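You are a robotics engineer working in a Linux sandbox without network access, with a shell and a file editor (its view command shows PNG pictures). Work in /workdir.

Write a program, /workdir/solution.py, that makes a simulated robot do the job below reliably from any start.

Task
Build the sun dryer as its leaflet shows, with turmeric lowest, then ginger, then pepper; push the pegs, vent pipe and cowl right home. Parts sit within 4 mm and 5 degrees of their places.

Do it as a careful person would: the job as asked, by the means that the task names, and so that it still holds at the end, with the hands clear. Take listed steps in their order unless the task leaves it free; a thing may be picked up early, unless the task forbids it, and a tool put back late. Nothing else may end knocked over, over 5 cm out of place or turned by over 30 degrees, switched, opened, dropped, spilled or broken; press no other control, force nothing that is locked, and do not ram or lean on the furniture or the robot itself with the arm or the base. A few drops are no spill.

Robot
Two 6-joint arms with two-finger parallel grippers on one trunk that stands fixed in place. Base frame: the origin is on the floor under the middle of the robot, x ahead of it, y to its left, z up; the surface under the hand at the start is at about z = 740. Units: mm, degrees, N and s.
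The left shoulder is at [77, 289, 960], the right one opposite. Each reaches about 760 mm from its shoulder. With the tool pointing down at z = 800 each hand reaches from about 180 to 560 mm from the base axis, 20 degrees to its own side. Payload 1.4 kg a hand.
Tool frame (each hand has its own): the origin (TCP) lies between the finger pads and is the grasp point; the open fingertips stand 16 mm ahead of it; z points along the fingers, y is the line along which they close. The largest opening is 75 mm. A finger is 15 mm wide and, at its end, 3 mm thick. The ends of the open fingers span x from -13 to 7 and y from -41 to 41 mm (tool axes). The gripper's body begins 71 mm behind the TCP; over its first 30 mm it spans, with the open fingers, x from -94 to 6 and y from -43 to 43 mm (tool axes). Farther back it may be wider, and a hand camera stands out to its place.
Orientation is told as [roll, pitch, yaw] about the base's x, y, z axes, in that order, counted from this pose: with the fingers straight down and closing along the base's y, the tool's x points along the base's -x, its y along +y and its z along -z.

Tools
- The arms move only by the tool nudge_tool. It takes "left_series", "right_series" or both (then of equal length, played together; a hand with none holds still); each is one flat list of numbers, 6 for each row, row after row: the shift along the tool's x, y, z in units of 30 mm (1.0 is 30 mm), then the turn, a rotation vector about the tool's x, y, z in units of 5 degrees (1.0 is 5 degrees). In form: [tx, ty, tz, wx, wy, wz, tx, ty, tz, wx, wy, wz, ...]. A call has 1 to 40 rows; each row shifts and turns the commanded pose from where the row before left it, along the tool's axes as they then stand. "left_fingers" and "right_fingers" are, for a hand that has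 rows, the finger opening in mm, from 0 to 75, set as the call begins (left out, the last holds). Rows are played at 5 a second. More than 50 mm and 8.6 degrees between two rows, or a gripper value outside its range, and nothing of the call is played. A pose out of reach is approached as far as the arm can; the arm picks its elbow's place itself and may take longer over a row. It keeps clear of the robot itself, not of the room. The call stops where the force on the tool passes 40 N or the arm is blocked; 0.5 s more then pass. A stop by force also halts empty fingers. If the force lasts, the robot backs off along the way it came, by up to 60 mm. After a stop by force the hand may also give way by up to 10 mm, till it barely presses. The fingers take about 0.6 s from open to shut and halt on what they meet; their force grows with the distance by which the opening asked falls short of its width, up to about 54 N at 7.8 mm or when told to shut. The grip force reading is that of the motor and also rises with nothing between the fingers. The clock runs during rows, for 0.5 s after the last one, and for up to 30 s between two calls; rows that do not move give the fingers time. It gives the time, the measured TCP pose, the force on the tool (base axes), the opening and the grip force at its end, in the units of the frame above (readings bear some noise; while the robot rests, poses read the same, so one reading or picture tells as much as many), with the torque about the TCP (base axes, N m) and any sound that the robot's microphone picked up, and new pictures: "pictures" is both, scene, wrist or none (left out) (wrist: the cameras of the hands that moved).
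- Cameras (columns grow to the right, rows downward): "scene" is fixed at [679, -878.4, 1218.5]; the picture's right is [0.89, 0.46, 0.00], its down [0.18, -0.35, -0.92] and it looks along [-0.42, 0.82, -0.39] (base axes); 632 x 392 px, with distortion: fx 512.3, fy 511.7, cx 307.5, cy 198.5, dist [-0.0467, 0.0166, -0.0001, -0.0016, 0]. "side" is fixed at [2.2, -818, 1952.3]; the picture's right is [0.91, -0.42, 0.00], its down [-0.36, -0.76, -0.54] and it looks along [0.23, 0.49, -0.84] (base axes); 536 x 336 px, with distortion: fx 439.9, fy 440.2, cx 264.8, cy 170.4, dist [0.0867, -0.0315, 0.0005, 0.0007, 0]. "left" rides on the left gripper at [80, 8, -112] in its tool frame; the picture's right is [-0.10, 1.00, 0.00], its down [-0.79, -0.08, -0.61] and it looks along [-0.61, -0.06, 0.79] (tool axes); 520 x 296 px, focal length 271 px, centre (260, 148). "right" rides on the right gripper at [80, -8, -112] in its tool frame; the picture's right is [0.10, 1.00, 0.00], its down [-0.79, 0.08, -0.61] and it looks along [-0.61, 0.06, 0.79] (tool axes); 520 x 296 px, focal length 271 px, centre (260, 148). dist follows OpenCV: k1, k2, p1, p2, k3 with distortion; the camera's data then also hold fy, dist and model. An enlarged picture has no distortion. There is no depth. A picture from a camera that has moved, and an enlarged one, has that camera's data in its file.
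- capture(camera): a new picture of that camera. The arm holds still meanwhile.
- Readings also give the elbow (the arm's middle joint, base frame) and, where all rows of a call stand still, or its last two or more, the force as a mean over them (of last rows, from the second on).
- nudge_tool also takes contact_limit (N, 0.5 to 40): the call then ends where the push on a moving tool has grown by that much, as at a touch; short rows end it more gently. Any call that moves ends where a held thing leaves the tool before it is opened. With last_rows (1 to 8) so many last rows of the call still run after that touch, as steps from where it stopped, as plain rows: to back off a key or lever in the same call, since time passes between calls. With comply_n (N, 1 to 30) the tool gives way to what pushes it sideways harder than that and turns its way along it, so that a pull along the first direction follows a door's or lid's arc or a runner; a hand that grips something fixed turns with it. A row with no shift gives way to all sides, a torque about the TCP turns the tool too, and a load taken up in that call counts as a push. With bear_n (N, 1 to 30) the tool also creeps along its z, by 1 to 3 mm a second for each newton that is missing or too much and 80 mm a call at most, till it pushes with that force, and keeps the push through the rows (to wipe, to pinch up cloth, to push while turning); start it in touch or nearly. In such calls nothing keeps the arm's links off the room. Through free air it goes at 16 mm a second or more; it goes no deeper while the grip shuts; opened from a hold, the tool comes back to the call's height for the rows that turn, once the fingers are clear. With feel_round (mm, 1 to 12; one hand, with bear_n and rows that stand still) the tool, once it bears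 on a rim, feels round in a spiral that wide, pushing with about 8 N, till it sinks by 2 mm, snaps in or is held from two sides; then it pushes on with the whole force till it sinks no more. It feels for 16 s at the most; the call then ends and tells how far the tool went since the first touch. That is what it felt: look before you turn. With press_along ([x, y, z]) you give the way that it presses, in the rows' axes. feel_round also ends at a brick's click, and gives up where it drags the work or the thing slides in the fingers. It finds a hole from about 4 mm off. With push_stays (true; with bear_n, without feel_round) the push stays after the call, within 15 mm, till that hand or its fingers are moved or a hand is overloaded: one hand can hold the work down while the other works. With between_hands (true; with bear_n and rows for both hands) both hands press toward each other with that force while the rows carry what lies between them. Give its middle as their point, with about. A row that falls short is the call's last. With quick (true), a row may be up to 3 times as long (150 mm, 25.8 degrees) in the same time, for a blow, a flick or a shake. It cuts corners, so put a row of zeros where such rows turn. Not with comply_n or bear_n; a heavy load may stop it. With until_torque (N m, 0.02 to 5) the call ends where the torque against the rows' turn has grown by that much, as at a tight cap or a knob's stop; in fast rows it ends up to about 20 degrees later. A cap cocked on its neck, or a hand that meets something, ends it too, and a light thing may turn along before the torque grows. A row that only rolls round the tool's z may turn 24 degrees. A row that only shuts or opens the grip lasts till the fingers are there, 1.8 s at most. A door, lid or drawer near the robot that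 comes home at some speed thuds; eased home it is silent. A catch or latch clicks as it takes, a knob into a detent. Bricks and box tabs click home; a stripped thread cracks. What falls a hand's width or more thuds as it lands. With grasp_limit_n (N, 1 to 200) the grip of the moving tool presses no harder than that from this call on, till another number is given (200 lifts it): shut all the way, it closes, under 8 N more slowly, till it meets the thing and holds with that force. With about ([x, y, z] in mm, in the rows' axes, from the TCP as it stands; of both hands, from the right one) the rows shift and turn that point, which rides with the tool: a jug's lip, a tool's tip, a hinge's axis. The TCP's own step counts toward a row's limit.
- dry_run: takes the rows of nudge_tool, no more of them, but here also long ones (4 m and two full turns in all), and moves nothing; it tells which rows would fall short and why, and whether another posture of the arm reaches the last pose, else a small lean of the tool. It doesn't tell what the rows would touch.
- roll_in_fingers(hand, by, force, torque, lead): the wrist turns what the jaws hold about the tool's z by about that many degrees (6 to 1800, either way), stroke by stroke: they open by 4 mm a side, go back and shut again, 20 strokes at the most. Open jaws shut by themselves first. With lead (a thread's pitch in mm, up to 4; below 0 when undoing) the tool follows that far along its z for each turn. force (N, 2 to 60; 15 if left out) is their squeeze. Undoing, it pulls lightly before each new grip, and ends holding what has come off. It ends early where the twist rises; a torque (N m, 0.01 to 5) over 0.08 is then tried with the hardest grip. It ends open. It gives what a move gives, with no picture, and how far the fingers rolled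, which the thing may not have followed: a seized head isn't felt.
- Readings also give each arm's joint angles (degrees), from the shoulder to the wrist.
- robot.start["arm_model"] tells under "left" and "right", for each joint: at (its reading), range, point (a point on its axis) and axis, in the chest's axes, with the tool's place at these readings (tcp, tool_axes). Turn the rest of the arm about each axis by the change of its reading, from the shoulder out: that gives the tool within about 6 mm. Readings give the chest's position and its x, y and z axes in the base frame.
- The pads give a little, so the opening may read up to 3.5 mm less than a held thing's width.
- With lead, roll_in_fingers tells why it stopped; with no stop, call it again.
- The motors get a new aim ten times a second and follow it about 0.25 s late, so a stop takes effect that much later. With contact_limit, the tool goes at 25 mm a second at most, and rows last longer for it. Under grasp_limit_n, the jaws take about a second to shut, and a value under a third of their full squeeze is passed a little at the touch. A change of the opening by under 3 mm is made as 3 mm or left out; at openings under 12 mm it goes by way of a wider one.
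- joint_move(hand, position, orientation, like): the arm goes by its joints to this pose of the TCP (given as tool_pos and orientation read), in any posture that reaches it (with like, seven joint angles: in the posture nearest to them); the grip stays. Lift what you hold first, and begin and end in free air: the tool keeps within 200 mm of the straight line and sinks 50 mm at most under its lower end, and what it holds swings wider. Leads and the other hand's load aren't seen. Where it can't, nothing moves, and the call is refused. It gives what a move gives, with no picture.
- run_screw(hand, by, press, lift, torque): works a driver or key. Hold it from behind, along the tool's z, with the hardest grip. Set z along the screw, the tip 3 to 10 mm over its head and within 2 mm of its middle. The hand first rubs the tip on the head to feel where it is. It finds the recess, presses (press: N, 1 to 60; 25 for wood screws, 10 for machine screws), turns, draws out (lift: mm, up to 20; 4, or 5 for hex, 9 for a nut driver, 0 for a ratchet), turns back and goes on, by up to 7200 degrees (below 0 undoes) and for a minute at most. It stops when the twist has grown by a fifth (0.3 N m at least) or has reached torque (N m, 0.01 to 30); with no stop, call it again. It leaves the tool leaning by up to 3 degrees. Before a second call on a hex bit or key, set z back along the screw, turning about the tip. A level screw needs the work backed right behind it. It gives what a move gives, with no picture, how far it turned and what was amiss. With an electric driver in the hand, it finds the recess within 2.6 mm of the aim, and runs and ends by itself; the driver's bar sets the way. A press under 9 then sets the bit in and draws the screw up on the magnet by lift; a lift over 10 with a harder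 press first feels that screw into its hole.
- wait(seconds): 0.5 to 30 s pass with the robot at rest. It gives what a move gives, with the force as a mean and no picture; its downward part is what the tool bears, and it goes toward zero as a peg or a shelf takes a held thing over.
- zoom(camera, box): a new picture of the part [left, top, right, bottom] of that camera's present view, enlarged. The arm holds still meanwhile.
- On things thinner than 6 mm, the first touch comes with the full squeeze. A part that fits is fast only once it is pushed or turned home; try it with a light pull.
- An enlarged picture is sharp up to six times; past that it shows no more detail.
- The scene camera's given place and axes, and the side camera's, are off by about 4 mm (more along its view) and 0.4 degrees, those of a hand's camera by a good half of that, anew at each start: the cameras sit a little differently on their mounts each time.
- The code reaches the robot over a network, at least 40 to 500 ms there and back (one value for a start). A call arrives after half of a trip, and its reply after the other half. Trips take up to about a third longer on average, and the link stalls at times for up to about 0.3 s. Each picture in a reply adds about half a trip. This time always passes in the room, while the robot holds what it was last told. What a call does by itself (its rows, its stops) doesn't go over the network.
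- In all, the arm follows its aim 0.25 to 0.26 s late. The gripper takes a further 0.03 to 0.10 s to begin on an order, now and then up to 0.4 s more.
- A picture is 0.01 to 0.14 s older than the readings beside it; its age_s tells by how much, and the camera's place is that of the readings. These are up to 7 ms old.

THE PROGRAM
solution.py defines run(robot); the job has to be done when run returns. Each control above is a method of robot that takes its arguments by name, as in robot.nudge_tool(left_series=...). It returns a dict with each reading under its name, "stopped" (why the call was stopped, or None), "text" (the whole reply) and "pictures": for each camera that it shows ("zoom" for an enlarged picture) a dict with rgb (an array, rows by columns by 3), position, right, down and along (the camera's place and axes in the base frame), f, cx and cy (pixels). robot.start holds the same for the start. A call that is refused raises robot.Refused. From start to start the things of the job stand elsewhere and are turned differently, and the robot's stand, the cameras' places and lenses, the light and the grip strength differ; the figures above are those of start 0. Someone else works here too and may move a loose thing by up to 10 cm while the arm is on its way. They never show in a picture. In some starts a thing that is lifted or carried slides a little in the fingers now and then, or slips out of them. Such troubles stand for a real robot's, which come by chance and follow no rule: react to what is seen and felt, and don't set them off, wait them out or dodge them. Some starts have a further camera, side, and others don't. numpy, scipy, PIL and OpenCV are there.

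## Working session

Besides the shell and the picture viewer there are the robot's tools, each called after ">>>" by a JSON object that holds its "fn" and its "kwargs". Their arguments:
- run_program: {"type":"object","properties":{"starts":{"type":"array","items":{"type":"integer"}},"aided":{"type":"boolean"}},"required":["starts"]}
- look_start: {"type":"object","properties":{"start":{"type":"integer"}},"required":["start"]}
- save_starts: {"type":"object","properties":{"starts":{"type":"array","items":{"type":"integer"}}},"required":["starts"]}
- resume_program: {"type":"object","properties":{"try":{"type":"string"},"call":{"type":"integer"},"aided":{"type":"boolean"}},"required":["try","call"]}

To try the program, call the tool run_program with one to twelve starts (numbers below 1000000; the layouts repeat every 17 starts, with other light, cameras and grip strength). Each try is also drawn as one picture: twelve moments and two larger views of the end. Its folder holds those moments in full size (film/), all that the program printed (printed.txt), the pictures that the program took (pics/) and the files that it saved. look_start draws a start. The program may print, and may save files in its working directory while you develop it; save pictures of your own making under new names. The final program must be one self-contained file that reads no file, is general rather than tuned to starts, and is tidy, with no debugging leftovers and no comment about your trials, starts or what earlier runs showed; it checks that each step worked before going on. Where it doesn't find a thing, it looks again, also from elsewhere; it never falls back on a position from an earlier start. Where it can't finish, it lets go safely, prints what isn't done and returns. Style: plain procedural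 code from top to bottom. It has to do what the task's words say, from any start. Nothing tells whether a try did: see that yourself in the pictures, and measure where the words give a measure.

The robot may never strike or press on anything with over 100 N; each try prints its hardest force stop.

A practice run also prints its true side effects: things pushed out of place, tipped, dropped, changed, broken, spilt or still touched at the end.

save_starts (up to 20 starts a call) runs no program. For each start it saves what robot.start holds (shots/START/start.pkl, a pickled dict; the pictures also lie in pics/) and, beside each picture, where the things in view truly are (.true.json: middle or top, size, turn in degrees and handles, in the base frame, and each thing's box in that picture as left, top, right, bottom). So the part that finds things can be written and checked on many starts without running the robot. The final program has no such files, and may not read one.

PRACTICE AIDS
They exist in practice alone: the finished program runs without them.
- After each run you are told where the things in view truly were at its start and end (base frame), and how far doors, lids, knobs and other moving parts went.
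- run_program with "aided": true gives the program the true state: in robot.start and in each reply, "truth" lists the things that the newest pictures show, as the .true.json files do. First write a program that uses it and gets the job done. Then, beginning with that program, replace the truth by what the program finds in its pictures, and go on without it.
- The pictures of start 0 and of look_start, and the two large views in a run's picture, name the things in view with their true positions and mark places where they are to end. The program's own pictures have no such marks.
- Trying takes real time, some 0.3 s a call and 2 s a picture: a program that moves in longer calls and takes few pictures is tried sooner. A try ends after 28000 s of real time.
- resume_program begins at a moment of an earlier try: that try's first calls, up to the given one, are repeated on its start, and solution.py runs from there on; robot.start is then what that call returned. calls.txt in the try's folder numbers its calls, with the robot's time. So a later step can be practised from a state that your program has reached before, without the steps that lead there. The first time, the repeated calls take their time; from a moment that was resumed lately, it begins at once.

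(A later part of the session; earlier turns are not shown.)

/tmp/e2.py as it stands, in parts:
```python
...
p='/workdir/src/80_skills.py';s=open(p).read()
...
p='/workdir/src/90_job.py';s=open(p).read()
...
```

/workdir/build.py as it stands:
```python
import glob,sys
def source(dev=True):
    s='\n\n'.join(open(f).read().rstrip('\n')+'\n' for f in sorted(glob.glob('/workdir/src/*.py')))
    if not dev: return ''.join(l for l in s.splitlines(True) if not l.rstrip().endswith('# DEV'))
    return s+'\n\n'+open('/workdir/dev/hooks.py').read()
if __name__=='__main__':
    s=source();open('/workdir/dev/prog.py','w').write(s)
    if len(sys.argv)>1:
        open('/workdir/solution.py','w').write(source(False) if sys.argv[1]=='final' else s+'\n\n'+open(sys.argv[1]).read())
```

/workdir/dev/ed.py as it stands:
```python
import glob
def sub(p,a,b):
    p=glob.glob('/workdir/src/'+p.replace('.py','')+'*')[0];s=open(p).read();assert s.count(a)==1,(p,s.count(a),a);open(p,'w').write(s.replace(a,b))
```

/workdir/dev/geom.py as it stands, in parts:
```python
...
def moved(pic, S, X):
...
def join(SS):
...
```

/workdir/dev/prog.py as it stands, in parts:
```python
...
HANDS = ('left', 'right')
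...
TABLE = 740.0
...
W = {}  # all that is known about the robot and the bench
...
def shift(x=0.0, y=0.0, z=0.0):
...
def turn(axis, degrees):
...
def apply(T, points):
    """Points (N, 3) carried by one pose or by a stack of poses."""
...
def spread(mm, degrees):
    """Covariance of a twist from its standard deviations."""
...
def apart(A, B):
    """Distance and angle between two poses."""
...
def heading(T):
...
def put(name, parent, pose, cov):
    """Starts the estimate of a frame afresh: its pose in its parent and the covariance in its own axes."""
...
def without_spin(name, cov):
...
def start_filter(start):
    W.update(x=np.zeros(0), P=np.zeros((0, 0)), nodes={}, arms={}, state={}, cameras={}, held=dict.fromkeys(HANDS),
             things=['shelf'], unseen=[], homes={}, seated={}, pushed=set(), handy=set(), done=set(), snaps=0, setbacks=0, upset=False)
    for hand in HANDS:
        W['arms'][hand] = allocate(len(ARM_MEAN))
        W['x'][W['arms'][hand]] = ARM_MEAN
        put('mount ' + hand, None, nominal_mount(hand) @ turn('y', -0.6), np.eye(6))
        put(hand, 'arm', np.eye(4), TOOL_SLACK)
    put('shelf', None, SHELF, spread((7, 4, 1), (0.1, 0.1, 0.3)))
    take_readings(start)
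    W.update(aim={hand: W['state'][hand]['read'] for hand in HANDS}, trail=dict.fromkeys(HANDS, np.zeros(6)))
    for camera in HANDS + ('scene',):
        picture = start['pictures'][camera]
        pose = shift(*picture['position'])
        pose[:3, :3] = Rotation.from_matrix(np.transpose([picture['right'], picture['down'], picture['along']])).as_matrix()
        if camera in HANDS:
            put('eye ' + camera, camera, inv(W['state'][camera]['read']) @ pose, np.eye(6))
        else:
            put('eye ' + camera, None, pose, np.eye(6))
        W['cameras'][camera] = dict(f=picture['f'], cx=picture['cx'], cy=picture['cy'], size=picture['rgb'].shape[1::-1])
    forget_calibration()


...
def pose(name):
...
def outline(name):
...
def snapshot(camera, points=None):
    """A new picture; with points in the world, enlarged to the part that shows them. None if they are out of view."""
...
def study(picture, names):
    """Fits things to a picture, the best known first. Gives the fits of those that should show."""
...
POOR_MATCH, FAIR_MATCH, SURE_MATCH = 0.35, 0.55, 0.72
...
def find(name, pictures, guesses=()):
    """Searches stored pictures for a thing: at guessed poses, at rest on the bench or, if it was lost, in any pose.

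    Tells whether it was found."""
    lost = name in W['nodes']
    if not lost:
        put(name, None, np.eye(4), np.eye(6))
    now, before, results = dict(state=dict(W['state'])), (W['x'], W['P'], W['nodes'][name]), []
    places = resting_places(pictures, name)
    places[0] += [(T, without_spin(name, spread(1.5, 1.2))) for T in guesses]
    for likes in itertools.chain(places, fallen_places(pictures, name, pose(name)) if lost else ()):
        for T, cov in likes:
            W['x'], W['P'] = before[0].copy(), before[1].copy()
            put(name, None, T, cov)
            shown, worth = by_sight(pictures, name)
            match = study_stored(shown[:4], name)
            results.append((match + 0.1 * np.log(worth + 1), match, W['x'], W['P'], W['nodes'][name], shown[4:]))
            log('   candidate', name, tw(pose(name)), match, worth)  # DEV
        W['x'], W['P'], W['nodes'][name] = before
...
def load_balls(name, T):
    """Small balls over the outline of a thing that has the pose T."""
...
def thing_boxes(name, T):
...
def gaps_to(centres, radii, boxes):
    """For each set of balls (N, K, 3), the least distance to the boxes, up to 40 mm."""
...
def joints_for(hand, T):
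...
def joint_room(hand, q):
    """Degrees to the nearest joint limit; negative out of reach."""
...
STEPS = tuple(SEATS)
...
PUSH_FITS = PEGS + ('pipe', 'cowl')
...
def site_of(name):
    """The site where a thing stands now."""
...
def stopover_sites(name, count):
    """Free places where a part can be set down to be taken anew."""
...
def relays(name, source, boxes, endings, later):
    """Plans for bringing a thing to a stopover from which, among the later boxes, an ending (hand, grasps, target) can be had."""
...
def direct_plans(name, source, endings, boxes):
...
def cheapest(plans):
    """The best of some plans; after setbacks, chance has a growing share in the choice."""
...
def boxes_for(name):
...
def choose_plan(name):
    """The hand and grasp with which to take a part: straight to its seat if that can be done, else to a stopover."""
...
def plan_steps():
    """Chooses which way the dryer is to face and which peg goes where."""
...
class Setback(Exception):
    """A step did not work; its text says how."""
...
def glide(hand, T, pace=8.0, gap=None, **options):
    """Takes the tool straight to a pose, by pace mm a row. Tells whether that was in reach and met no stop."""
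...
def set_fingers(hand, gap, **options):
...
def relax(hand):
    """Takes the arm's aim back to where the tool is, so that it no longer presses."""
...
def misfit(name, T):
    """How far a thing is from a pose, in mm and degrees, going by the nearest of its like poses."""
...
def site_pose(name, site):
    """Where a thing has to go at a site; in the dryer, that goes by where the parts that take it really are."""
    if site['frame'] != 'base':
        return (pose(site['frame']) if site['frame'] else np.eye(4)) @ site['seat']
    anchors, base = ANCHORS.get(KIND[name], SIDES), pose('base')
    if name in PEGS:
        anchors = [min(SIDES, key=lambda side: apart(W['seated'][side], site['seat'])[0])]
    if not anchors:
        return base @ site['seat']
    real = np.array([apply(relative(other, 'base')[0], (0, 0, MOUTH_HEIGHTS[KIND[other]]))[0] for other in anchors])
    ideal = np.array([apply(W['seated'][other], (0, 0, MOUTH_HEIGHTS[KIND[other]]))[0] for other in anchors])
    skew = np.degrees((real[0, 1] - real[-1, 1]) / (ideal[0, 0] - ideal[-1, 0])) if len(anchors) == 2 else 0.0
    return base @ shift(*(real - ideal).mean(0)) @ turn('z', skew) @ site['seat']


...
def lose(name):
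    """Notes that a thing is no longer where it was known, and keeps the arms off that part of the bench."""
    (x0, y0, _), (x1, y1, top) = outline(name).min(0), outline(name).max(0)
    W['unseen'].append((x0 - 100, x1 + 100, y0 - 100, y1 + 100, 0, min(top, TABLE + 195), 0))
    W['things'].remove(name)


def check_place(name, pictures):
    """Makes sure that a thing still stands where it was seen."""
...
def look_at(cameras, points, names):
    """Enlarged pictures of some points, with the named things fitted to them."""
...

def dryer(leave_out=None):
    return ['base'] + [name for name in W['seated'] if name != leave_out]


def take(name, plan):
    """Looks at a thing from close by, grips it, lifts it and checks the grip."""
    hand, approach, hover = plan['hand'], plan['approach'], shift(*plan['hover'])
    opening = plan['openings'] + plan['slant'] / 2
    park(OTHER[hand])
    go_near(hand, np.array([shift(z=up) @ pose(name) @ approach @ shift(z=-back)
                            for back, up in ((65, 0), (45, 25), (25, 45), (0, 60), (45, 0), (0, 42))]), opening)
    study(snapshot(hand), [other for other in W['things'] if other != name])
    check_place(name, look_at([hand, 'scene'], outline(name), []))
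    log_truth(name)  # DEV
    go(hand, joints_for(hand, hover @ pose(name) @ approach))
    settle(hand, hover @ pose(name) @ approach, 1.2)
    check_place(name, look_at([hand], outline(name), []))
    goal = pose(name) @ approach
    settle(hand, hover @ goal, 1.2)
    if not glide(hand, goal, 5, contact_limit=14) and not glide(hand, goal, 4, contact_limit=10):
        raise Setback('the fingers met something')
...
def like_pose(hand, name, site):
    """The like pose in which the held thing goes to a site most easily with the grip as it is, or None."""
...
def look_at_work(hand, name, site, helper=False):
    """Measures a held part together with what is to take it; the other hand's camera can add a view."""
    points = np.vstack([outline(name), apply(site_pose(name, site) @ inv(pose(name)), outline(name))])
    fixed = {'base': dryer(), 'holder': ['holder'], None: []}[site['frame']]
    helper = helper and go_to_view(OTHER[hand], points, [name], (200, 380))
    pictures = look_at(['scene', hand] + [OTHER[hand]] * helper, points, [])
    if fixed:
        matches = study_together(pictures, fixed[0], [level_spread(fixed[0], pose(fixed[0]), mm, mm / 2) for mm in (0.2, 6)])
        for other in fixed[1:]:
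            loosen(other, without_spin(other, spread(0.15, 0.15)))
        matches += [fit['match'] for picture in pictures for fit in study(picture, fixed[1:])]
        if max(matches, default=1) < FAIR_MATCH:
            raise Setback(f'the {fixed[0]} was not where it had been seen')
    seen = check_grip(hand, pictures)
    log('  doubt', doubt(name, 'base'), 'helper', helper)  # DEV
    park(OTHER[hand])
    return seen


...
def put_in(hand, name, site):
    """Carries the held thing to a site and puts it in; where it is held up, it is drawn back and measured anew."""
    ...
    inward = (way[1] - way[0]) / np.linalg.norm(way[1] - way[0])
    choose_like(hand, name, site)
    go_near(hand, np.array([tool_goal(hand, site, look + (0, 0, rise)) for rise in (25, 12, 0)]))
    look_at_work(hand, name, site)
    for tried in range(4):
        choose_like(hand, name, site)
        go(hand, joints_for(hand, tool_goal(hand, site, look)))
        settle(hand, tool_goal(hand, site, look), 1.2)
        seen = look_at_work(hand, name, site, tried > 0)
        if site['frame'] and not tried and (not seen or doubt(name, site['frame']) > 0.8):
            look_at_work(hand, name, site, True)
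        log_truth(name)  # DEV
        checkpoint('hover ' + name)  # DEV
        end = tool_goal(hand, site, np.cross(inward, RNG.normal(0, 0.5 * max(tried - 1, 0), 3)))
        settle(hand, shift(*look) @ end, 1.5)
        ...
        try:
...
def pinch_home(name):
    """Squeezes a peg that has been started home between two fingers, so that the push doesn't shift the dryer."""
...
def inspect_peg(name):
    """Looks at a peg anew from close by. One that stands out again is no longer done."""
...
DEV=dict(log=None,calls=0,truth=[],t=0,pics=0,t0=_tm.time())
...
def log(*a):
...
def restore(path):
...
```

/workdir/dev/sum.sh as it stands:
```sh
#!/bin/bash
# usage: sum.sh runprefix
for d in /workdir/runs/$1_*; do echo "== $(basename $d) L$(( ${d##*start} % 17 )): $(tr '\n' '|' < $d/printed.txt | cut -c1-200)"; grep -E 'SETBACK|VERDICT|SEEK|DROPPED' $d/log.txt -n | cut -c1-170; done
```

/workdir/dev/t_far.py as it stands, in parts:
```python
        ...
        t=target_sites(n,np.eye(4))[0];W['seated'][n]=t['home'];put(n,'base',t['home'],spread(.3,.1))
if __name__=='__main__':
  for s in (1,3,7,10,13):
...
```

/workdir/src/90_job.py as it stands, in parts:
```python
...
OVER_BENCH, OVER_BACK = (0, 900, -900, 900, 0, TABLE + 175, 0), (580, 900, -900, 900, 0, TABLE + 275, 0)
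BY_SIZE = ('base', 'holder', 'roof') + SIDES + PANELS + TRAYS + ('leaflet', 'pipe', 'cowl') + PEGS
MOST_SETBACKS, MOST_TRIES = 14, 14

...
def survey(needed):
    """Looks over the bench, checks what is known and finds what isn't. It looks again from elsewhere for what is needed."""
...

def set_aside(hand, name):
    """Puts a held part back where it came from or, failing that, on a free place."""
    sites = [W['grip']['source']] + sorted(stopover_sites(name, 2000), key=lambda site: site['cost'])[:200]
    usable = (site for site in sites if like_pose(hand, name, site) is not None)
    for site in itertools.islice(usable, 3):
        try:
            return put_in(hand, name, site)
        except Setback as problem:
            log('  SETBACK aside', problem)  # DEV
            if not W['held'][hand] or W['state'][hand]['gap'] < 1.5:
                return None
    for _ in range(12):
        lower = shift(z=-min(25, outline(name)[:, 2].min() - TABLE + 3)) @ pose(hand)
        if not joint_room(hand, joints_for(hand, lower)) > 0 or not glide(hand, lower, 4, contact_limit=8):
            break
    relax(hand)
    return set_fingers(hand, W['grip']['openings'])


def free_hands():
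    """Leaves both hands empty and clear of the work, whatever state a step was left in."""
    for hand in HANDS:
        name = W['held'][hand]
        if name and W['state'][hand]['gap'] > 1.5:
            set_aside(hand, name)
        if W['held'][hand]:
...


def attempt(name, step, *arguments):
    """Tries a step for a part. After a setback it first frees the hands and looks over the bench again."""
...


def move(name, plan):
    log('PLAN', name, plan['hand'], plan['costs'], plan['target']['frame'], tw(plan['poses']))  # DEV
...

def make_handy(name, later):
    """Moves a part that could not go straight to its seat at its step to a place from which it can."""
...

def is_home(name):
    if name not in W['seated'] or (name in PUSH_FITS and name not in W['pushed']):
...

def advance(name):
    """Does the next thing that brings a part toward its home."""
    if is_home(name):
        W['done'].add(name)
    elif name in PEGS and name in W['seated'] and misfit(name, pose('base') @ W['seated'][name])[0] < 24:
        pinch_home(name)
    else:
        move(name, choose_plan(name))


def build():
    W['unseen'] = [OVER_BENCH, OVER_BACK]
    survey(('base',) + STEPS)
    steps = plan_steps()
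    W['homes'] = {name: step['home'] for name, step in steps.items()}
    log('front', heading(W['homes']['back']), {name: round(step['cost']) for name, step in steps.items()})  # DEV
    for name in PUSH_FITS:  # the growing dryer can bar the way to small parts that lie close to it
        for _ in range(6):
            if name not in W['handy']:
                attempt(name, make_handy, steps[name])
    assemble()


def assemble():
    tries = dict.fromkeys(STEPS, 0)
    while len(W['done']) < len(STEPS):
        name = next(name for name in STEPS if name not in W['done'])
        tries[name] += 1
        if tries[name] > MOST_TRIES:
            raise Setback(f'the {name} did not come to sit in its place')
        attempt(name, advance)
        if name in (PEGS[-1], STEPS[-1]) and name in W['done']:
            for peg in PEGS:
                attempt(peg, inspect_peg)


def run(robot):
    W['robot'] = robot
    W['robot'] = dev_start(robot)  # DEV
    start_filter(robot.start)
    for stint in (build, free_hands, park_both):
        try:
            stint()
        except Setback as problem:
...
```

```bash
cd /workdir; dev/sum.sh 044; grep -nE '^front|PLAN' runs/044_start237/log.txt | cut -c1-250; n=$(grep -n 'SETBACK' runs/044_start237/log.txt | head -1 | cut -d: -f1); sed -n "$((n-45)),$((n+40))p" runs/044_start237/log.txt | grep -v -E '^    snap|  fit |miss' | cut -c1-200
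```

```text
== 044_start111 L9: The dryer is built.|setbacks 1 cpu 61|
720:SETBACK turmeric the turmeric slipped out of the fingers
846:  SEEK turmeric [([295.0, 304.0, 749.0], -104.0, 0, [740.0, 758.0])]
2439:VERDICT side 1:0.5 side 2:1.5 back:1.5 turmeric:1.2 ginger:0.9 pepper:0.6 pane:0.7 roof:0.9 peg 1:1.7 peg 2:1.4 pipe:1.0 cowl:1.1
== 044_start112 L10: The dryer is built.|setbacks 1 cpu 59|
1026:SETBACK ginger the arm was stopped on its way
1167:  SEEK ginger [([427.0, 238.0, 749.0], -56.0, 0, [740.0, 758.0])]
2627:VERDICT side 1:0.3 side 2:0.7 back:0.7 turmeric:0.9 ginger:0.3 pepper:0.5 pane:1.2 roof:0.9 peg 1:0.9 peg 2:1.5 pipe:0.8 cowl:0.8
== 044_start237 L16: Stopped: the side 1 did not come to sit in its place|Not done: side 1, side 2, back, turmeric, ginger, pepper, pane, roof, peg 1, peg 2, pipe, cowl|setbacks 7 cpu 107|
549:SETBACK side 1 something holds the arm up
561:  SETBACK aside with this grip, the place for the side 1 is out of reach
592:  SETBACK aside something holds the arm up
620:  SETBACK aside something holds the arm up
742:  SEEK side 1 [([523.0, 278.0, 775.0], -6.0, 97, [736.0, 815.0]), ([587.0, -277.0, 832.0], 59.0, 0, [752.0, 912.0])]
912:  SEEK cowl [([495.0, 260.0, 754.0], -138.0, 0, [740.0, 769.0])]
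970:SETBACK side 1 no grasp was found that serves both where it lies and where it goes
1096:SETBACK side 1 no grasp was found that serves both where it lies and where it goes
1223:SETBACK side 1 no grasp was found that serves both where it lies and where it goes
1349:SETBACK side 1 no grasp was found that serves both where it lies and where it goes
1477:SETBACK side 1 no grasp was found that serves both where it lies and where it goes
1602:SETBACK side 1 no grasp was found that serves both where it lies and where it goes
1729:VERDICT side 1:308.8 side 2:437.9 back:400.8 turmeric:354.5 ginger:233.9 pepper:366.5 pane:453.1 roof:438.3 peg 1:219.9 peg 2:371.4 pipe:279.5 cowl:290.0
== 044_start238 L0: The dryer is built.|setbacks 0 cpu 59|
2506:VERDICT side 1:0.9 side 2:0.4 back:1.1 turmeric:1.3 ginger:0.6 pepper:1.6 pane:0.8 roof:0.5 peg 1:1.6 peg 2:1.3 pipe:0.4 cowl:0.4
== 044_start242 L4: The dryer is built.|setbacks 0 cpu 66|
2639:VERDICT side 1:1.0 side 2:0.7 back:1.0 turmeric:1.0 ginger:1.5 pepper:1.1 pane:0.7 roof:1.3 peg 1:1.4 peg 2:1.2 pipe:1.3 cowl:1.4
== 044_start254 L16: The dryer is built.|setbacks 0 cpu 70|
2818:VERDICT side 1:0.4 side 2:0.5 back:1.0 turmeric:0.2 ginger:1.0 pepper:0.3 pane:0.9 roof:1.1 peg 1:0.5 peg 2:1.6 pipe:1.1 cowl:1.1
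240:front 180.00 {'peg 1': 71, 'peg 2': 35, 'side 1': 64, 'side 2': 64, 'back': 11, 'turmeric': 68, 'ginger': 13, 'pepper': 12, 'pane': 24, 'roof': 14, 'pipe': 64, 'cowl': 7}
241:PLAN peg 1 left 30.29 None [  -8.      0.     14.33   -0.   -170.01   -0.  ]
334:PLAN pipe right 26.11 None [   7.37    0.     45.16   -0.   -125.01   -0.  ]
467:PLAN side 1 right 28.96 None [  7.66  -0.   146.43 163.15  -0.   -76.08]
  [114] 244s nudge_tool right n4 17.2mm pos[616.6, -235.4, 893.5] F[1.0, -0.3, 0.7] gap49.9 g0.1 contact_limit=14
  [115] 245s nudge_tool right n1 2.4mm pos[615.8, -235.9, 891.2] F[2.8, -0.6, 0.4] gap49.9 g0.0 
  before grip [-1.01 -0.64 -0.1  -0.05 -0.   -0.01]
  [116] 247s nudge_tool right n3 0.0mm pos[616.1, -236.2, 891.1] F[-5.08, 0.77, -0.1] gap35.9 g52.2 grasp_limit_n=200 right_fingers=0.0
  [117] 248s nudge_tool right n2 13.8mm pos[615.5, -235.5, 900.2] F[0.6, 0.3, -3.9] gap35.9 g52.4 
  [118] 249s nudge_tool right n3 15.4mm pos[615.1, -235.2, 913.6] F[-1.9, 0.2, -3.7] gap35.9 g52.1 
  [119] 250s nudge_tool right n2 7.5mm pos[615.4, -235.1, 920.8] F[-1.1, 0.1, -3.8] gap35.9 g52.1 
  [120] 250s zoom camera=right box=[99, 0, 426, 186]
  [121] 250s zoom camera=scene box=[209, 109, 344, 192]
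  grip side 1 [0.84 0.84] slid [ 0.26 -0.1   0.37 -0.08 -0.   -0.15]
  [122] 255s nudge_tool right n13 119.0mm pos[590.8, -140.7, 989.3] F[-1.9, -0.1, -2.9] gap35.9 g52.2 
  [123] 258s nudge_tool right n13 151.8mm pos[534.3, -8.2, 947.9] F[4.4, 2.7, -0.5] gap35.9 g52.0 
  [124] 258s zoom camera=scene box=[165, 113, 382, 248]
  [125] 258s zoom camera=right box=[99, 0, 434, 191]
  grip side 1 [0.86 0.81] slid [ 0.08 -0.05  0.7  -0.12  0.05 -0.26]
  doubt 0.54 helper False
  [126] 262s nudge_tool right n6 25.6mm pos[535.6, -6.7, 924.1] F[0.8, 0.1, -0.5] gap35.9 g52.2 
  [127] 263s nudge_tool right n1 3.9mm pos[534.7, -5.4, 926.4] F[-0.5, -1.8, -2.4] gap35.9 g52.2 
  [128] 263s zoom camera=scene box=[172, 123, 374, 248]
  [129] 263s zoom camera=right box=[100, 0, 427, 186]
  grip side 1 [0.89 0.8 ] slid [ 0.01 -0.03  0.79 -0.08  0.01 -0.23]
  doubt 0.56 helper False
    truth side 1 in base [-65.5  -82.84 126.07] est [  15.3  -135.61  125.92] yaw -177.00 est -176.80 tilt 0 [785.0, 946.0] [26.0, 140.0, 160.0]
== checkpoint hover side 1 call 129 cpu 34 wall 315
  [130] 265s nudge_tool right n5 31.5mm pos[540.7, -5.6, 903.4] F[2.1, -0.2, 0.5] gap35.9 g52.3 
SETBACK side 1 something holds the arm up
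  [131] 269s nudge_tool right n13 106.4mm pos[571.2, -96.2, 936.0] F[-5.0, -0.8, -3.7] gap35.9 g52.3 
  [132] 273s nudge_tool right n13 148.1mm pos[618.4, -237.0, 944.4] F[2.8, -0.6, -1.0] gap35.9 g52.1 
  [133] 273s zoom camera=scene box=[191, 99, 359, 204]
  [134] 273s zoom camera=right box=[100, 0, 433, 190]
  grip side 1 [0.89 0.82] slid [-0.27 -0.03  0.16  0.06  4.05 -0.17]
  doubt 0.51 helper False
  SETBACK aside with this grip, the place for the side 1 is out of reach
  [135] 277s nudge_tool right n13 166.9mm pos[557.2, -85.2, 975.1] F[1.2, -0.1, -2.8] gap35.9 g52.1 
  [136] 281s nudge_tool right n15 259.1mm pos[470.5, 152.5, 950.1] F[2.4, 2.5, -0.4] gap35.9 g51.9 
  [137] 281s zoom camera=scene box=[155, 129, 404, 284]
  [138] 281s zoom camera=right box=[100, 0, 452, 200]
  grip side 1 [0.93 0.8 ] slid [-0.33 -0.06  0.28  0.04  4.06 -0.23]
  doubt 0.48 helper False
  [139] 284s nudge_tool right n7 29.0mm pos[472.2, 150.1, 923.4] F[0.6, 0.5, -1.0] gap35.9 g52.2 
  [140] 285s nudge_tool right n1 5.1mm pos[472.5, 153.4, 927.5] F[4.0, 2.7, -1.3] gap35.9 g51.9 
  [141] 286s nudge_tool right n1 5.4mm pos[469.8, 153.3, 925.1] F[3.2, 3.0, -1.7] gap35.9 g52.0 
  [142] 286s zoom camera=scene box=[166, 143, 393, 284]
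  [143] 286s zoom camera=right box=[100, 0, 448, 198]
  grip side 1 [0.85 0.82] slid [-0.35 -0.07  0.42  0.07  4.02 -0.19]
  doubt 0.52 helper False
    truth side 1 in base [ 97.65 -25.49 123.9 ] est [179.44 -77.85 124.1 ] yaw -114.00 est -113.80 tilt 0 [783.0, 944.0] [26.0, 140.0, 160.0]
== checkpoint hover side 1 call 143 cpu 35 wall 355
```

View /workdir/runs/044_start237/film.png

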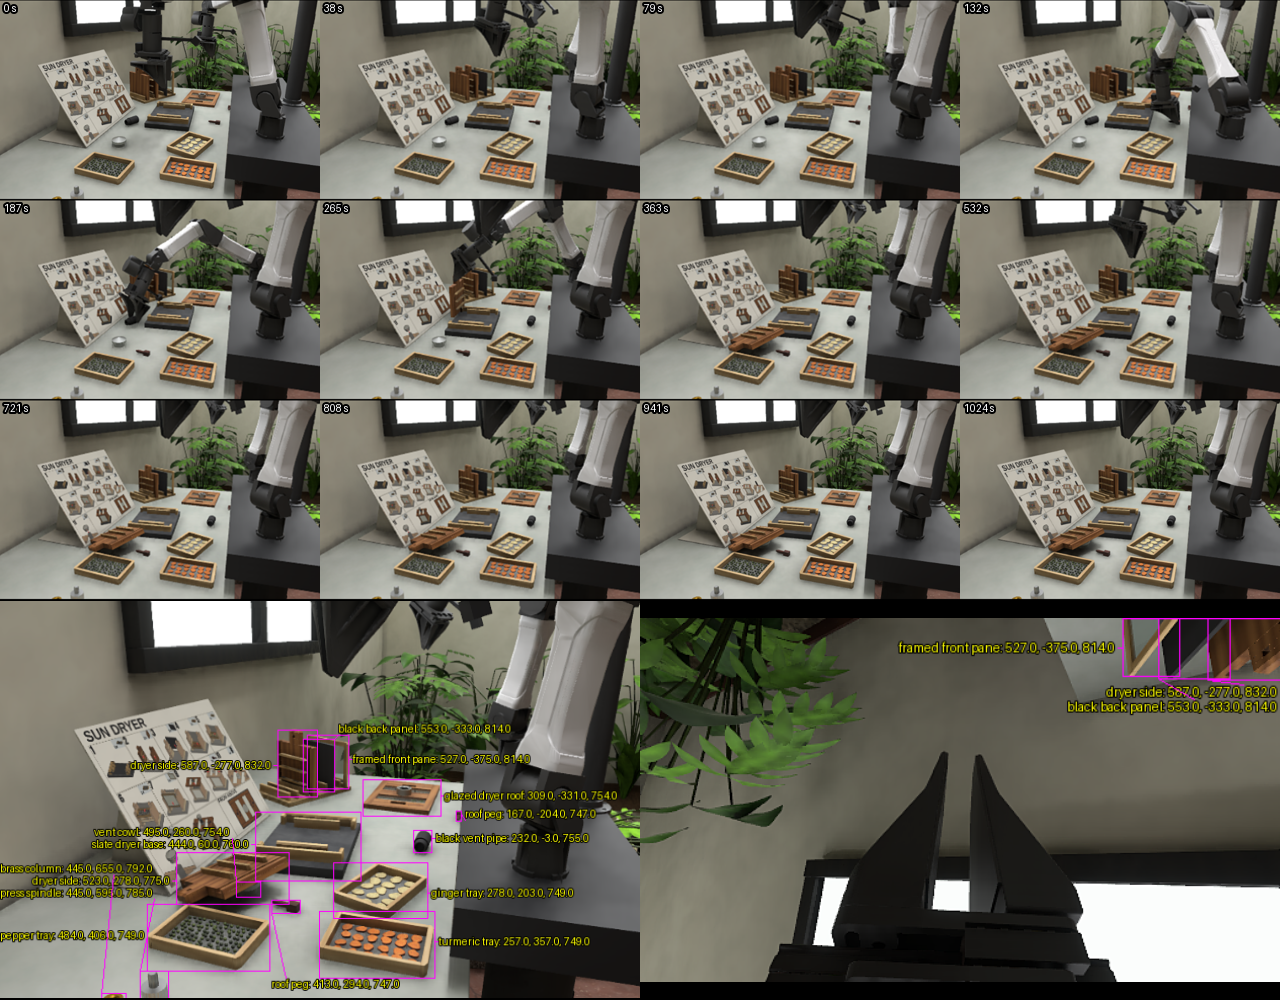

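```bash
cd /workdir; grep -nE 'truth |fit .* base ' runs/044_start237/log.txt | sed -n '1,200p' | awk -F: '$1>240 && $1<640' | cut -c1-130; for r in 043_start227 043_start233 043_start236; do n=$(grep -n 'not where' runs/$r/log.txt | head -1 | cut -d: -f1); sed -n "$((n-40)),$((n))p" runs/$r/log.txt | grep -E 'PLAN|place |fit .*(pepper|turmeric) ' | cut -c1-100; done
```

```text
247:      fit left f271 base m0.97 n102 w0.6 d0.2mm 0.1deg
258:    truth peg 1 in base [ 18.85 177.14   7.02] est [ 18.28 176.86   7.09] yaw -6.00 est -6.10 tilt 0 [740.0, 754.0] [47.0, 14.
305:    truth peg 1 in base [318.32 -37.3   51.4 ] est [318.53 -38.8   51.1 ] yaw -10.00 est -10.30 tilt 0 [785.0, 799.0] [47.0, 1
333:    truth peg 1 in base [317.3  -36.24   6.42] est [317.36 -37.87   6.45] yaw -10.00 est -10.20 tilt 0 [740.0, 754.0] [47.0, 1
344:      fit right f271 base m0.99 n174 w1.0 d1.0mm 0.1deg
361:    truth pipe in base [  97.77 -142.8    13.84] est [  97.17 -144.25   14.71] yaw 60.00 est 59.90 tilt 90 [740.0, 769.0] [29.
425:    truth pipe in base [ 30.78 160.31  58.97] est [ 30.65 160.79  58.96] yaw 26.00 est 116.90 tilt 90 [784.0, 814.0] [29.0, 29
458:      fit right f692 base m0.95 n56 w1.6 d0.9mm 0.1deg
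460:      fit scene f3046 base m0.92 n133 w0.9 d0.4mm 0.2deg
466:    truth pipe in base [ 32.9  164.19  14.96] est [ 31.75 163.88  14.89] yaw 176.00 est -94.00 tilt 90 [739.0, 771.0] [29.0, 2
474:      fit right f271 base m0.25 n91 w0.6 d1.2mm 0.1deg
488:    truth side 1 in base [-305.43 -149.16   92.29] est [-224.08 -201.7    92.47] yaw -121.00 est -121.50 tilt 0 [752.0, 912.0]
543:    truth side 1 in base [-65.5  -82.84 126.07] est [  15.3  -135.61  125.92] yaw -177.00 est -176.80 tilt 0 [785.0, 946.0] [2
586:    truth side 1 in base [ 97.65 -25.49 123.9 ] est [179.44 -77.85 124.1 ] yaw -114.00 est -113.80 tilt 0 [783.0, 944.0] [26.0
614:    truth side 1 in base [121.74 -40.11 122.88] est [204.16 -92.87 123.08] yaw -122.00 est -121.60 tilt 0 [782.0, 943.0] [26.0
      fit left f467 turmeric m0.65 n114 w1.2 d0.3mm 0.3deg
PLAN pepper left 21.14 base [-40.88  45.7   24.96   0.   156.01  -0.  ]
      fit left f551 pepper m0.11 n527 w1.4 d0.5mm 0.3deg
      fit scene f2629 pepper m0.14 n485 w0.8 d0.3mm 0.3deg
      fit scene f2629 pepper m0.14 n485 w0.8 d0.3mm 0.3deg
      fit left f551 pepper m0.11 n527 w1.4 d0.5mm 0.3deg
      fit left f551 pepper m0.48 n390 w25.7 d32.1mm 0.5deg
      fit scene f2629 pepper m0.44 n493 w12.6 d30.2mm 1.2deg
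      fit scene f2629 pepper m0.45 n493 w12.6 d30.3mm 1.2deg
      fit left f551 pepper m0.38 n423 w25.7 d27.0mm 0.5deg
  place pepper [0.48 0.44] (np.float64(1.7763673798501923e-15), np.float64(0.0))
      fit left f551 pepper m0.18 n505 w11.8 d12.4mm 1.7deg
      fit scene f2629 pepper m0.17 n481 w5.9 d2.7mm 1.5deg
      fit scene f2629 pepper m0.17 n481 w5.9 d2.9mm 0.2deg
      fit left f551 pepper m0.18 n507 w11.8 d12.4mm 2.0deg
PLAN pepper left 31.66 base [ 42.    45.7   24.39   0.   150.01  -0.  ]
      fit left f353 pepper m0.94 n193 w1.0 d0.4mm 0.1deg
      fit scene f2401 pepper m0.85 n529 w1.2 d0.3mm 0.1deg
  place pepper [0.94 0.85] (np.float64(0.10788294979435697), np.float64(0.16923810896026145))
      fit left f271 pepper m0.26 n226 w1.1 d0.7mm 0.1deg
      fit left f271 pepper m0.76 n212 w17.0 d23.2mm 0.7deg
  place pepper [0.76] (np.float64(23.1765822611094), np.float64(0.7113920371854552))
PLAN turmeric left 13.19 base [-25.25 -45.7   25.93   0.   174.01   0.  ]
      fit left f271 pepper m0.98 n231 w0.4 d0.5mm 0.1deg
      fit left f469 turmeric m0.98 n479 w1.2 d0.9mm 0.3deg
      fit scene f2274 turmeric m0.98 n541 w1.0 d0.8mm 0.3deg
  place turmeric [0.98 0.98] (np.float64(0.28859084372483274), np.float64(0.11061658151250466))
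      fit left f388 turmeric m0.08 n519 w1.6 d0.2mm 0.1deg
      fit left f388 turmeric m0.11 n380 w26.4 d18.9mm 1.9deg
  place turmeric [0.08] (np.float64(1.7763582485112028e-15), np.float64(0.0))
      fit left f388 turmeric m0.10 n368 w12.0 d5.3mm 1.8deg
```

```bash
cd /workdir/dev; python3 - <<'E'
from ed import sub
sub('80_skills','''def dryer(leave_out=None):''','''def check_bench(hand, leave_out):
    """Makes sure, as far as the scene camera and a hand's camera show them, that the other things have not been moved."""
    matches = {name: [] for name in W['things'] if name != leave_out}
    for picture in (snapshot('scene'), snapshot(hand)):
        for name in matches:
            matches[name] += [fit['match'] for fit in study(picture, [name]) if fit['worth'] > 25]
    for name in matches:
        if name not in ('shelf', 'leaflet') and W['nodes'][name]['parent'] is None and max(matches[name], default=1) < FAIR_MATCH:
            log('  ODD', name, np.round(matches[name], 2))  # DEV
            check_place(name, look_at([hand, 'scene'], outline(name), []))


def dryer(leave_out=None):''')
sub('80_skills','''    study(snapshot(hand), [other for other in W['things'] if other != name])
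''','''    check_bench(hand, name)
''')
sub('80_skills','''        if max(matches, default=1) < FAIR_MATCH:
            raise Setback(f'the {fixed[0]} was not where it had been seen')
''','''        if max(matches, default=1) < FAIR_MATCH:
            lose(fixed[0])
            raise Setback(f'the {fixed[0]} was not where it had been seen')
''')
sub('80_skills','''        seen = look_at_work(hand, name, site, tried > 0)
''','''        if site['frame'] != 'base':
            check_bench(hand, name)
        seen = look_at_work(hand, name, site, tried > 0)
''')
sub('80_skills','''    W['things'].remove(name)
''','''    W['things'] = [other for other in W['things'] if other != name]
''')
sub('50_finding','''    places[0] += [(T, without_spin(name, spread(1.5, 1.2))) for T in guesses]
''','''    places[0] += [(T, without_spin(name, spread(1.5, 1.2))) for T in [*guesses, *[pose(name)] * lost]]
''')
s=open('/workdir/src/90_job.py').read()
a=s.index('def set_aside');b=s.index('def free_hands')
s=s[:a]+'''def set_aside(hand, name):
    """Puts a held part back where it came from or, failing that, on a free place."""
    tried = []
    for _ in range(4):
        sites = [W['grip']['source']] + sorted(stopover_sites(name, 4000), key=lambda site: site['cost'])[:300]
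        site = next((site for site in sites if all(apart(site['pose'], T)[0] > 30 for T in tried)
                     and (site['frame'] or 'shelf') in W['things'] and like_pose(hand, name, site) is not None), None)
        if site is None:
            break
        tried.append(site['pose'])
        try:
            return put_in(hand, name, site)
        except Setback as problem:
            log('  SETBACK aside', problem)  # DEV
            if not W['held'][hand] or W['state'][hand]['gap'] < 1.5:
                return None
    for _ in range(12):
        lower = shift(z=-min(25, outline(name)[:, 2].min() - TABLE + 3)) @ pose(hand)
        if not joint_room(hand, joints_for(hand, lower)) > 0 or not glide(hand, lower, 4, contact_limit=8):
            break
    relax(hand)
    return set_fingers(hand, W['grip']['openings'])


'''+s[b:]
a=s.index('def attempt');b=s.index('def move(')
s=s[:a]+s[b:]
a=s.index('def make_handy');b=s.index('def is_home')
s=s[:a]+'''def prepare():
    """Plans the steps. Small parts to which the growing dryer would bar the way are first moved to handier places."""
    steps = plan_steps()
    W['homes'] = {name: step['home'] for name, step in steps.items()}
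    log('front', heading(W['homes']['back']), {name: round(step['cost']) for name, step in steps.items()})  # DEV
    for name in PUSH_FITS:
        endings, later = steps[name]['endings'], steps[name]['boxes']
        if all(plan['costs'] > 40 for plan in direct_plans(name, site_of(name), endings, later)):
            plans = relays(name, site_of(name), boxes_for(name), endings, later)
            if plans:
                move(name, cheapest(plans))
    W['planned'] = True


'''+s[b:]
a=s.index('def advance');b=s.index('def run(')
s=s[:a]+'''def advance(name):
    """Does the next thing that brings a part toward its home."""
    W['tries'][name] += 1
    if is_home(name):
        W['done'].add(name)
        for peg in PEGS if name in (PEGS[-1], STEPS[-1]) else ():
            inspect_peg(peg)
    elif name in PEGS and name in W['seated'] and misfit(name, pose('base') @ W['seated'][name])[0] < 24:
        pinch_home(name)
    else:
        move(name, choose_plan(name))


def build():
    """Works through the steps. After a setback it frees the hands, looks over the bench and, if it hasn't begun, plans anew."""
    while len(W['done']) < len(STEPS):
        name = next(name for name in STEPS if name not in W['done'])
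        if W['tries'][name] >= MOST_TRIES:
            raise Setback(f'the {name} did not come to sit in its place')
        try:
            if W['upset'] or name not in W['things']:
                free_hands()
                survey(('base', name) if W['seated'] else ('base',) + STEPS)
                W.update(upset=False, planned=bool(W['seated']))
            elif not W['planned']:
                prepare()
            else:
                advance(name)
        except Setback as problem:
            log('SETBACK', name, problem)  # DEV
            W.update(upset=True, setbacks=W['setbacks'] + 1)
            if W['setbacks'] > MOST_SETBACKS:
                raise


'''+s[b:]
s=s.replace('''    start_filter(robot.start)
''','''    start_filter(robot.start)
    W.update(things=['shelf'], unseen=[OVER_BENCH, OVER_BACK], homes={}, seated={}, pushed=set(), done=set(),
             tries=dict.fromkeys(STEPS, 0), snaps=0, setbacks=0, upset=True, planned=False)
''').replace('MOST_SETBACKS, MOST_TRIES = 14, 14','MOST_SETBACKS, MOST_TRIES = 14, 10')
open('/workdir/src/90_job.py','w').write(s)
sub('30_filter''','''held=dict.fromkeys(HANDS),
             things=['shelf'], unseen=[], homes={}, seated={}, pushed=set(), handy=set(), done=set(), snaps=0, setbacks=0, upset=False)
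''','''held=dict.fromkeys(HANDS))
''')
E
python3 ../build.py; cat t_plan.py | head -40
```

```text
from tools import *
for s in map(int,sys.argv[1:]):
    d,L=pickle.load(open(f'/tmp/found{s}.pkl','rb'));W.clear();W.update(d);W['pushed']=set();t=time.time();out=[]
    R=[(turn('z',g),rehearse(turn('z',g))) for g in(0,180)];front,steps=min(R,key=lambda r:sum(x['cost'] for x in r[1].values()));out.append(f'F{heading(front):.0f}')
    for n in PUSH_FITS:
        if not is_handy(n,steps[n]):
            P=relays(n,site_of(n),boxes_for(n),steps[n]['endings'],steps[n]['boxes'])
            if P: p=cheapest(P);put(n,None,p['target']['pose'],spread(.3,.1));out.append(f"stage {n} {p['costs']:.0f}")
            else: out.append(f'stage {n} ---')
    for n in STEPS:
        o=n[:3]+':'
        for k in range(3):
            try: p=choose_plan(n,front)
            except Setback: o+='---';T=target_sites(n,front)[0];break
            T=p['target'];o+=f"{p['hand'][0].upper()}{p['costs']:.0f}"+('w' if p['widths']==36 else '')
            if any(np.allclose(T['pose'],x['pose']) for x in target_sites(n,front)): break
            o+='>'
            if T['frame']=='base': W['seated'][n]=T['home']
            put(n,None,T['pose'],spread(.3,.1))
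        out.append(o)
        if 'home' not in T: T=target_sites(n,front)[0]
        W['seated'][n]=T['home'];put(n,'base',T['home'],spread(.3,.1))
    print(s,' '.join(out),f'{time.time()-t:.0f}s',flush=True)
```

```bash
cd /workdir/dev; cat > t_plan.py <<'E'
# usage: t_plan.py moved-thing count runs...   simulates all planning with one thing displaced
from tools import *
import prog
def fake_move(name,p):
    T=p['target'];OUT.append(f"{name[:3]}{name[-1] if name[-1] in '12' else ''}:{p['hand'][0].upper()}{p['costs']:.0f}"+('' if T['frame']=='base' else '>'))
    W['seated'].pop(name,None)
    if 'home' in T: W['seated'][name]=T['home'];put(name,'base',T['home'],spread(.3,.1))
    elif T['frame']: put(name,T['frame'],T['seat'],spread(.3,.1))
    else: put(name,None,T['pose'],spread(.3,.1))
prog.move=fake_move
def displace(name,R):
    balls=load_balls(name,np.eye(4));boxes=[b for o in W['things'] if o!=name and W['nodes'][o]['parent']!=name for b in thing_boxes(o,pose(o))]+[(np.eye(4),np.array(u,float),0.) for u in W['unseen']]
    for _ in range(300):
        a=R.uniform(0,6.283);d=R.uniform(40,100);T=shift(d*np.cos(a),d*np.sin(a))@shift(*pose(name)[:3,3])@turn('z',R.normal(0,6))@shift(*-pose(name)[:3,3])@pose(name)
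        c=apply(T[None],balls[:,:3])
        if gaps_to(c,balls[:,3],boxes)[0]>6 and c[0,:,0].min()>pose('shelf')[0,3]+10 and c[0,:,0].max()<680:
            W['nodes'][name]=dict(W['nodes'][name],pose=T);W['x'][W['nodes'][name]['at']]=0;return f'{d*np.cos(a):.0f},{d*np.sin(a):.0f}'
def simulate():
    prepare();ok=True
    for n in STEPS:
        for k in range(4):
            if n in W['seated'] and apart(W['seated'][n],W['homes'][n])[0]<1: break
            try: fake_move(n,choose_plan(n))
            except Setback: OUT.append(n+':-----');ok=False;break
        W['seated'][n]=W['homes'][n];put(n,'base',W['homes'][n],spread(.3,.1))
    return ok
if __name__=='__main__':
  for run in sys.argv[3:]:
    for k in range(int(sys.argv[2])):
        W.clear();restore(sorted(glob.glob(f'/workdir/runs/{run}/ck_*.pkl'))[0]);OUT=[];t=time.time()
        d=displace(sys.argv[1],np.random.default_rng(k+int(run.split('start')[1]))) if sys.argv[1]!='-' else '-'
        if d is None: print(run,'no room');break
        ok=simulate();print('ok  ' if ok else 'FAIL',run[9:],'L',int(run[9:])%17,d,pose('base')[:2,3].round(),' '.join(o for o in OUT if not ok and '---' in o or '>' in o),f'{time.time()-t:.0f}s',flush=True)
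E
A="044_start238 041_start205 040_start138 041_start207 044_start242 041_start209 043_start227 043_start228 043_start229"; B="044_start111 044_start112 043_start232 043_start233 041_start217 043_start235 043_start236 044_start254"
(python3 t_plan.py base 3 $A > /tmp/a.txt 2>&1 &  python3 t_plan.py base 3 $B > /tmp/b.txt 2>&1; wait); cat /tmp/a.txt /tmp/b.txt
```

```text
ok   238 L 0 -63,-21 [ 340. -107.] peg1:L57> peg2:L31> pep:L27> 12s
ok   238 L 0 54,5 [457. -81.] peg1:R35> sid1:R18> sid2:R16> tur:L30> 11s
ok   238 L 0 42,-17 [ 444. -103.] tur:L30> 8s
FAIL 205 L 1 62,-24 [ 537. -109.] pip:L20> back:----- pep:L29> 8s
FAIL 205 L 1 -44,-34 [ 431. -119.] peg 2:----- 7s
ok   205 L 1 -35,-32 [ 440. -117.]  7s
FAIL 138 L 2 85,-35 [526.  -9.] sid1:R17> sid2:R15> back:----- 8s
FAIL 138 L 2 87,44 [527.  69.] pip:L19> sid1:R16> sid2:R15> back:----- 9s
ok   138 L 2 46,-6 [486.  20.] sid1:R17> sid2:R15> 9s
ok   207 L 3 -11,69 [437. -61.] peg2:L29> pip:R22> sid1:R22> sid2:R17> tur:L49> 13s
ok   207 L 3 -6,40 [442. -89.] peg2:L33> sid1:R21> sid2:R21> 10s
ok   207 L 3 3,61 [451. -69.] peg2:L28> pip:L29> sid1:R21> sid2:R18> 12s
ok   242 L 4 51,19 [ 474. -116.] pip:L20> tur:L35> 9s
ok   242 L 4 51,-26 [ 474. -162.] pip:L20> 8s
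ok   242 L 4 -44,21 [ 379. -114.] peg2:R53> tur:L29> 11s
ok   209 L 5 3,61 [440. -18.] peg1:R34> 8s
ok   209 L 5 -13,44 [425. -34.] peg1:R36> 9s
ok   209 L 5 10,53 [447. -26.]  7s
ok   227 L 6 -69,1 [ 392. -130.] sid1:R24> 10s
ok   227 L 6 -37,-19 [ 424. -150.] sid1:R36> 9s
ok   227 L 6 -30,51 [431. -80.] sid1:R26> sid2:R18> 10s
ok   228 L 7 -37,-19 [ 437. -146.]  8s
ok   228 L 7 -30,51 [444. -76.] pip:L20> sid1:R19> 10s
ok   228 L 7 1,42 [474. -85.] pip:L21> sid1:R22> 8s
ok   229 L 8 -21,-57 [ 449. -247.] peg1:R32> 8s
ok   229 L 8 -45,46 [ 424. -144.] peg2:R56> pip:L32> sid1:R26> pep:L25> 11s
ok   229 L 8 -61,40 [ 408. -150.] peg2:L57> pip:L31> 9s
FAIL 111 L 9 54,-22 [ 446. -170.] pip:L24> pane:----- 8s
FAIL 111 L 9 44,5 [ 437. -144.] pip:R19> pane:----- 9s
ok   111 L 9 59,-10 [ 452. -158.] pip:L22> 9s
ok   112 L 10 26,-49 [491. -56.] sid1:R17> tur:L29> 9s
ok   112 L 10 -52,-43 [413. -50.] peg2:L31> sid1:R21> 9s
ok   112 L 10 -7,-48 [458. -54.] peg2:L46> sid1:R17> 9s
ok   232 L 11 24,34 [ 462. -125.] pip:R44> 8s
ok   232 L 11 14,45 [ 453. -114.] pip:R42> 10s
ok   232 L 11 -5,47 [ 434. -112.] pip:R38> 10s
FAIL 233 L 12 -46,18 [ 369. -104.] peg2:R56> sid1:R20> sid2:R18> peg 1:----- 11s
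ok   233 L 12 -41,-9 [ 374. -130.] peg1:L41> peg2:R41> sid1:R41> sid2:R24> 13s
ok   233 L 12 -44,0 [ 371. -121.] peg1:L61> peg2:R36> sid1:R20> sid2:R17> 12s
FAIL 217 L 13 47,8 [ 528. -164.] pip:L25> cow:L15> back:----- 9s
ok   217 L 13 -40,28 [ 441. -143.] pip:R23> 9s
ok   217 L 13 -89,17 [ 392. -155.] peg1:R35> peg2:R33> pip:R23> 12s
ok   235 L 14 -44,0 [381.   5.] peg2:R29> 9s
ok   235 L 14 -39,20 [386.  25.] peg2:L33> 9s
ok   235 L 14 -45,6 [380.  11.] peg2:R29> 9s
ok   236 L 15 10,53 [501.  52.]  6s
ok   236 L 15 -45,6 [446.   6.] peg1:R49> peg2:L29> 10s
ok   236 L 15 -78,48 [413.  47.] peg1:L32> peg2:L40> 10s
ok   254 L 16 3,-46 [402. -73.] peg1:L33> peg2:R73> pip:R21> sid1:R21> sid2:R18> tur:L28> 14s
ok   254 L 16 -66,-37 [332. -65.] peg1:R35> peg2:R54> sid1:R19> sid2:R17> tur:L35> 16s
ok   254 L 16 -48,10 [351. -17.] peg1:L30> tur:L63> 11s
```

```bash
cd /workdir; cat > dev/moved.py <<'E'
# fault injection: my own program's belief of the base is shifted once
_go_near=go_near
def go_near(hand,poses,gap=None):
    s=DEV['s']
    if not DEV.get('shifted') and ((s==245 and W['held'][hand]=='side 1') or (s==247 and 'side 1' in W['seated'])):
        DEV['shifted']=1;old=pose('base');W['nodes']['base']=dict(W['nodes']['base'],pose=shift(-25,45)@W['nodes']['base']['pose']);log('DROPPED belief')
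        if s==245 and W['grip']['target']['frame']=='base': poses=shift(-25,45)@poses
    _go_near(hand,poses,gap)
E
python3 build.py dev/moved.py
```

```text
(no output)
```

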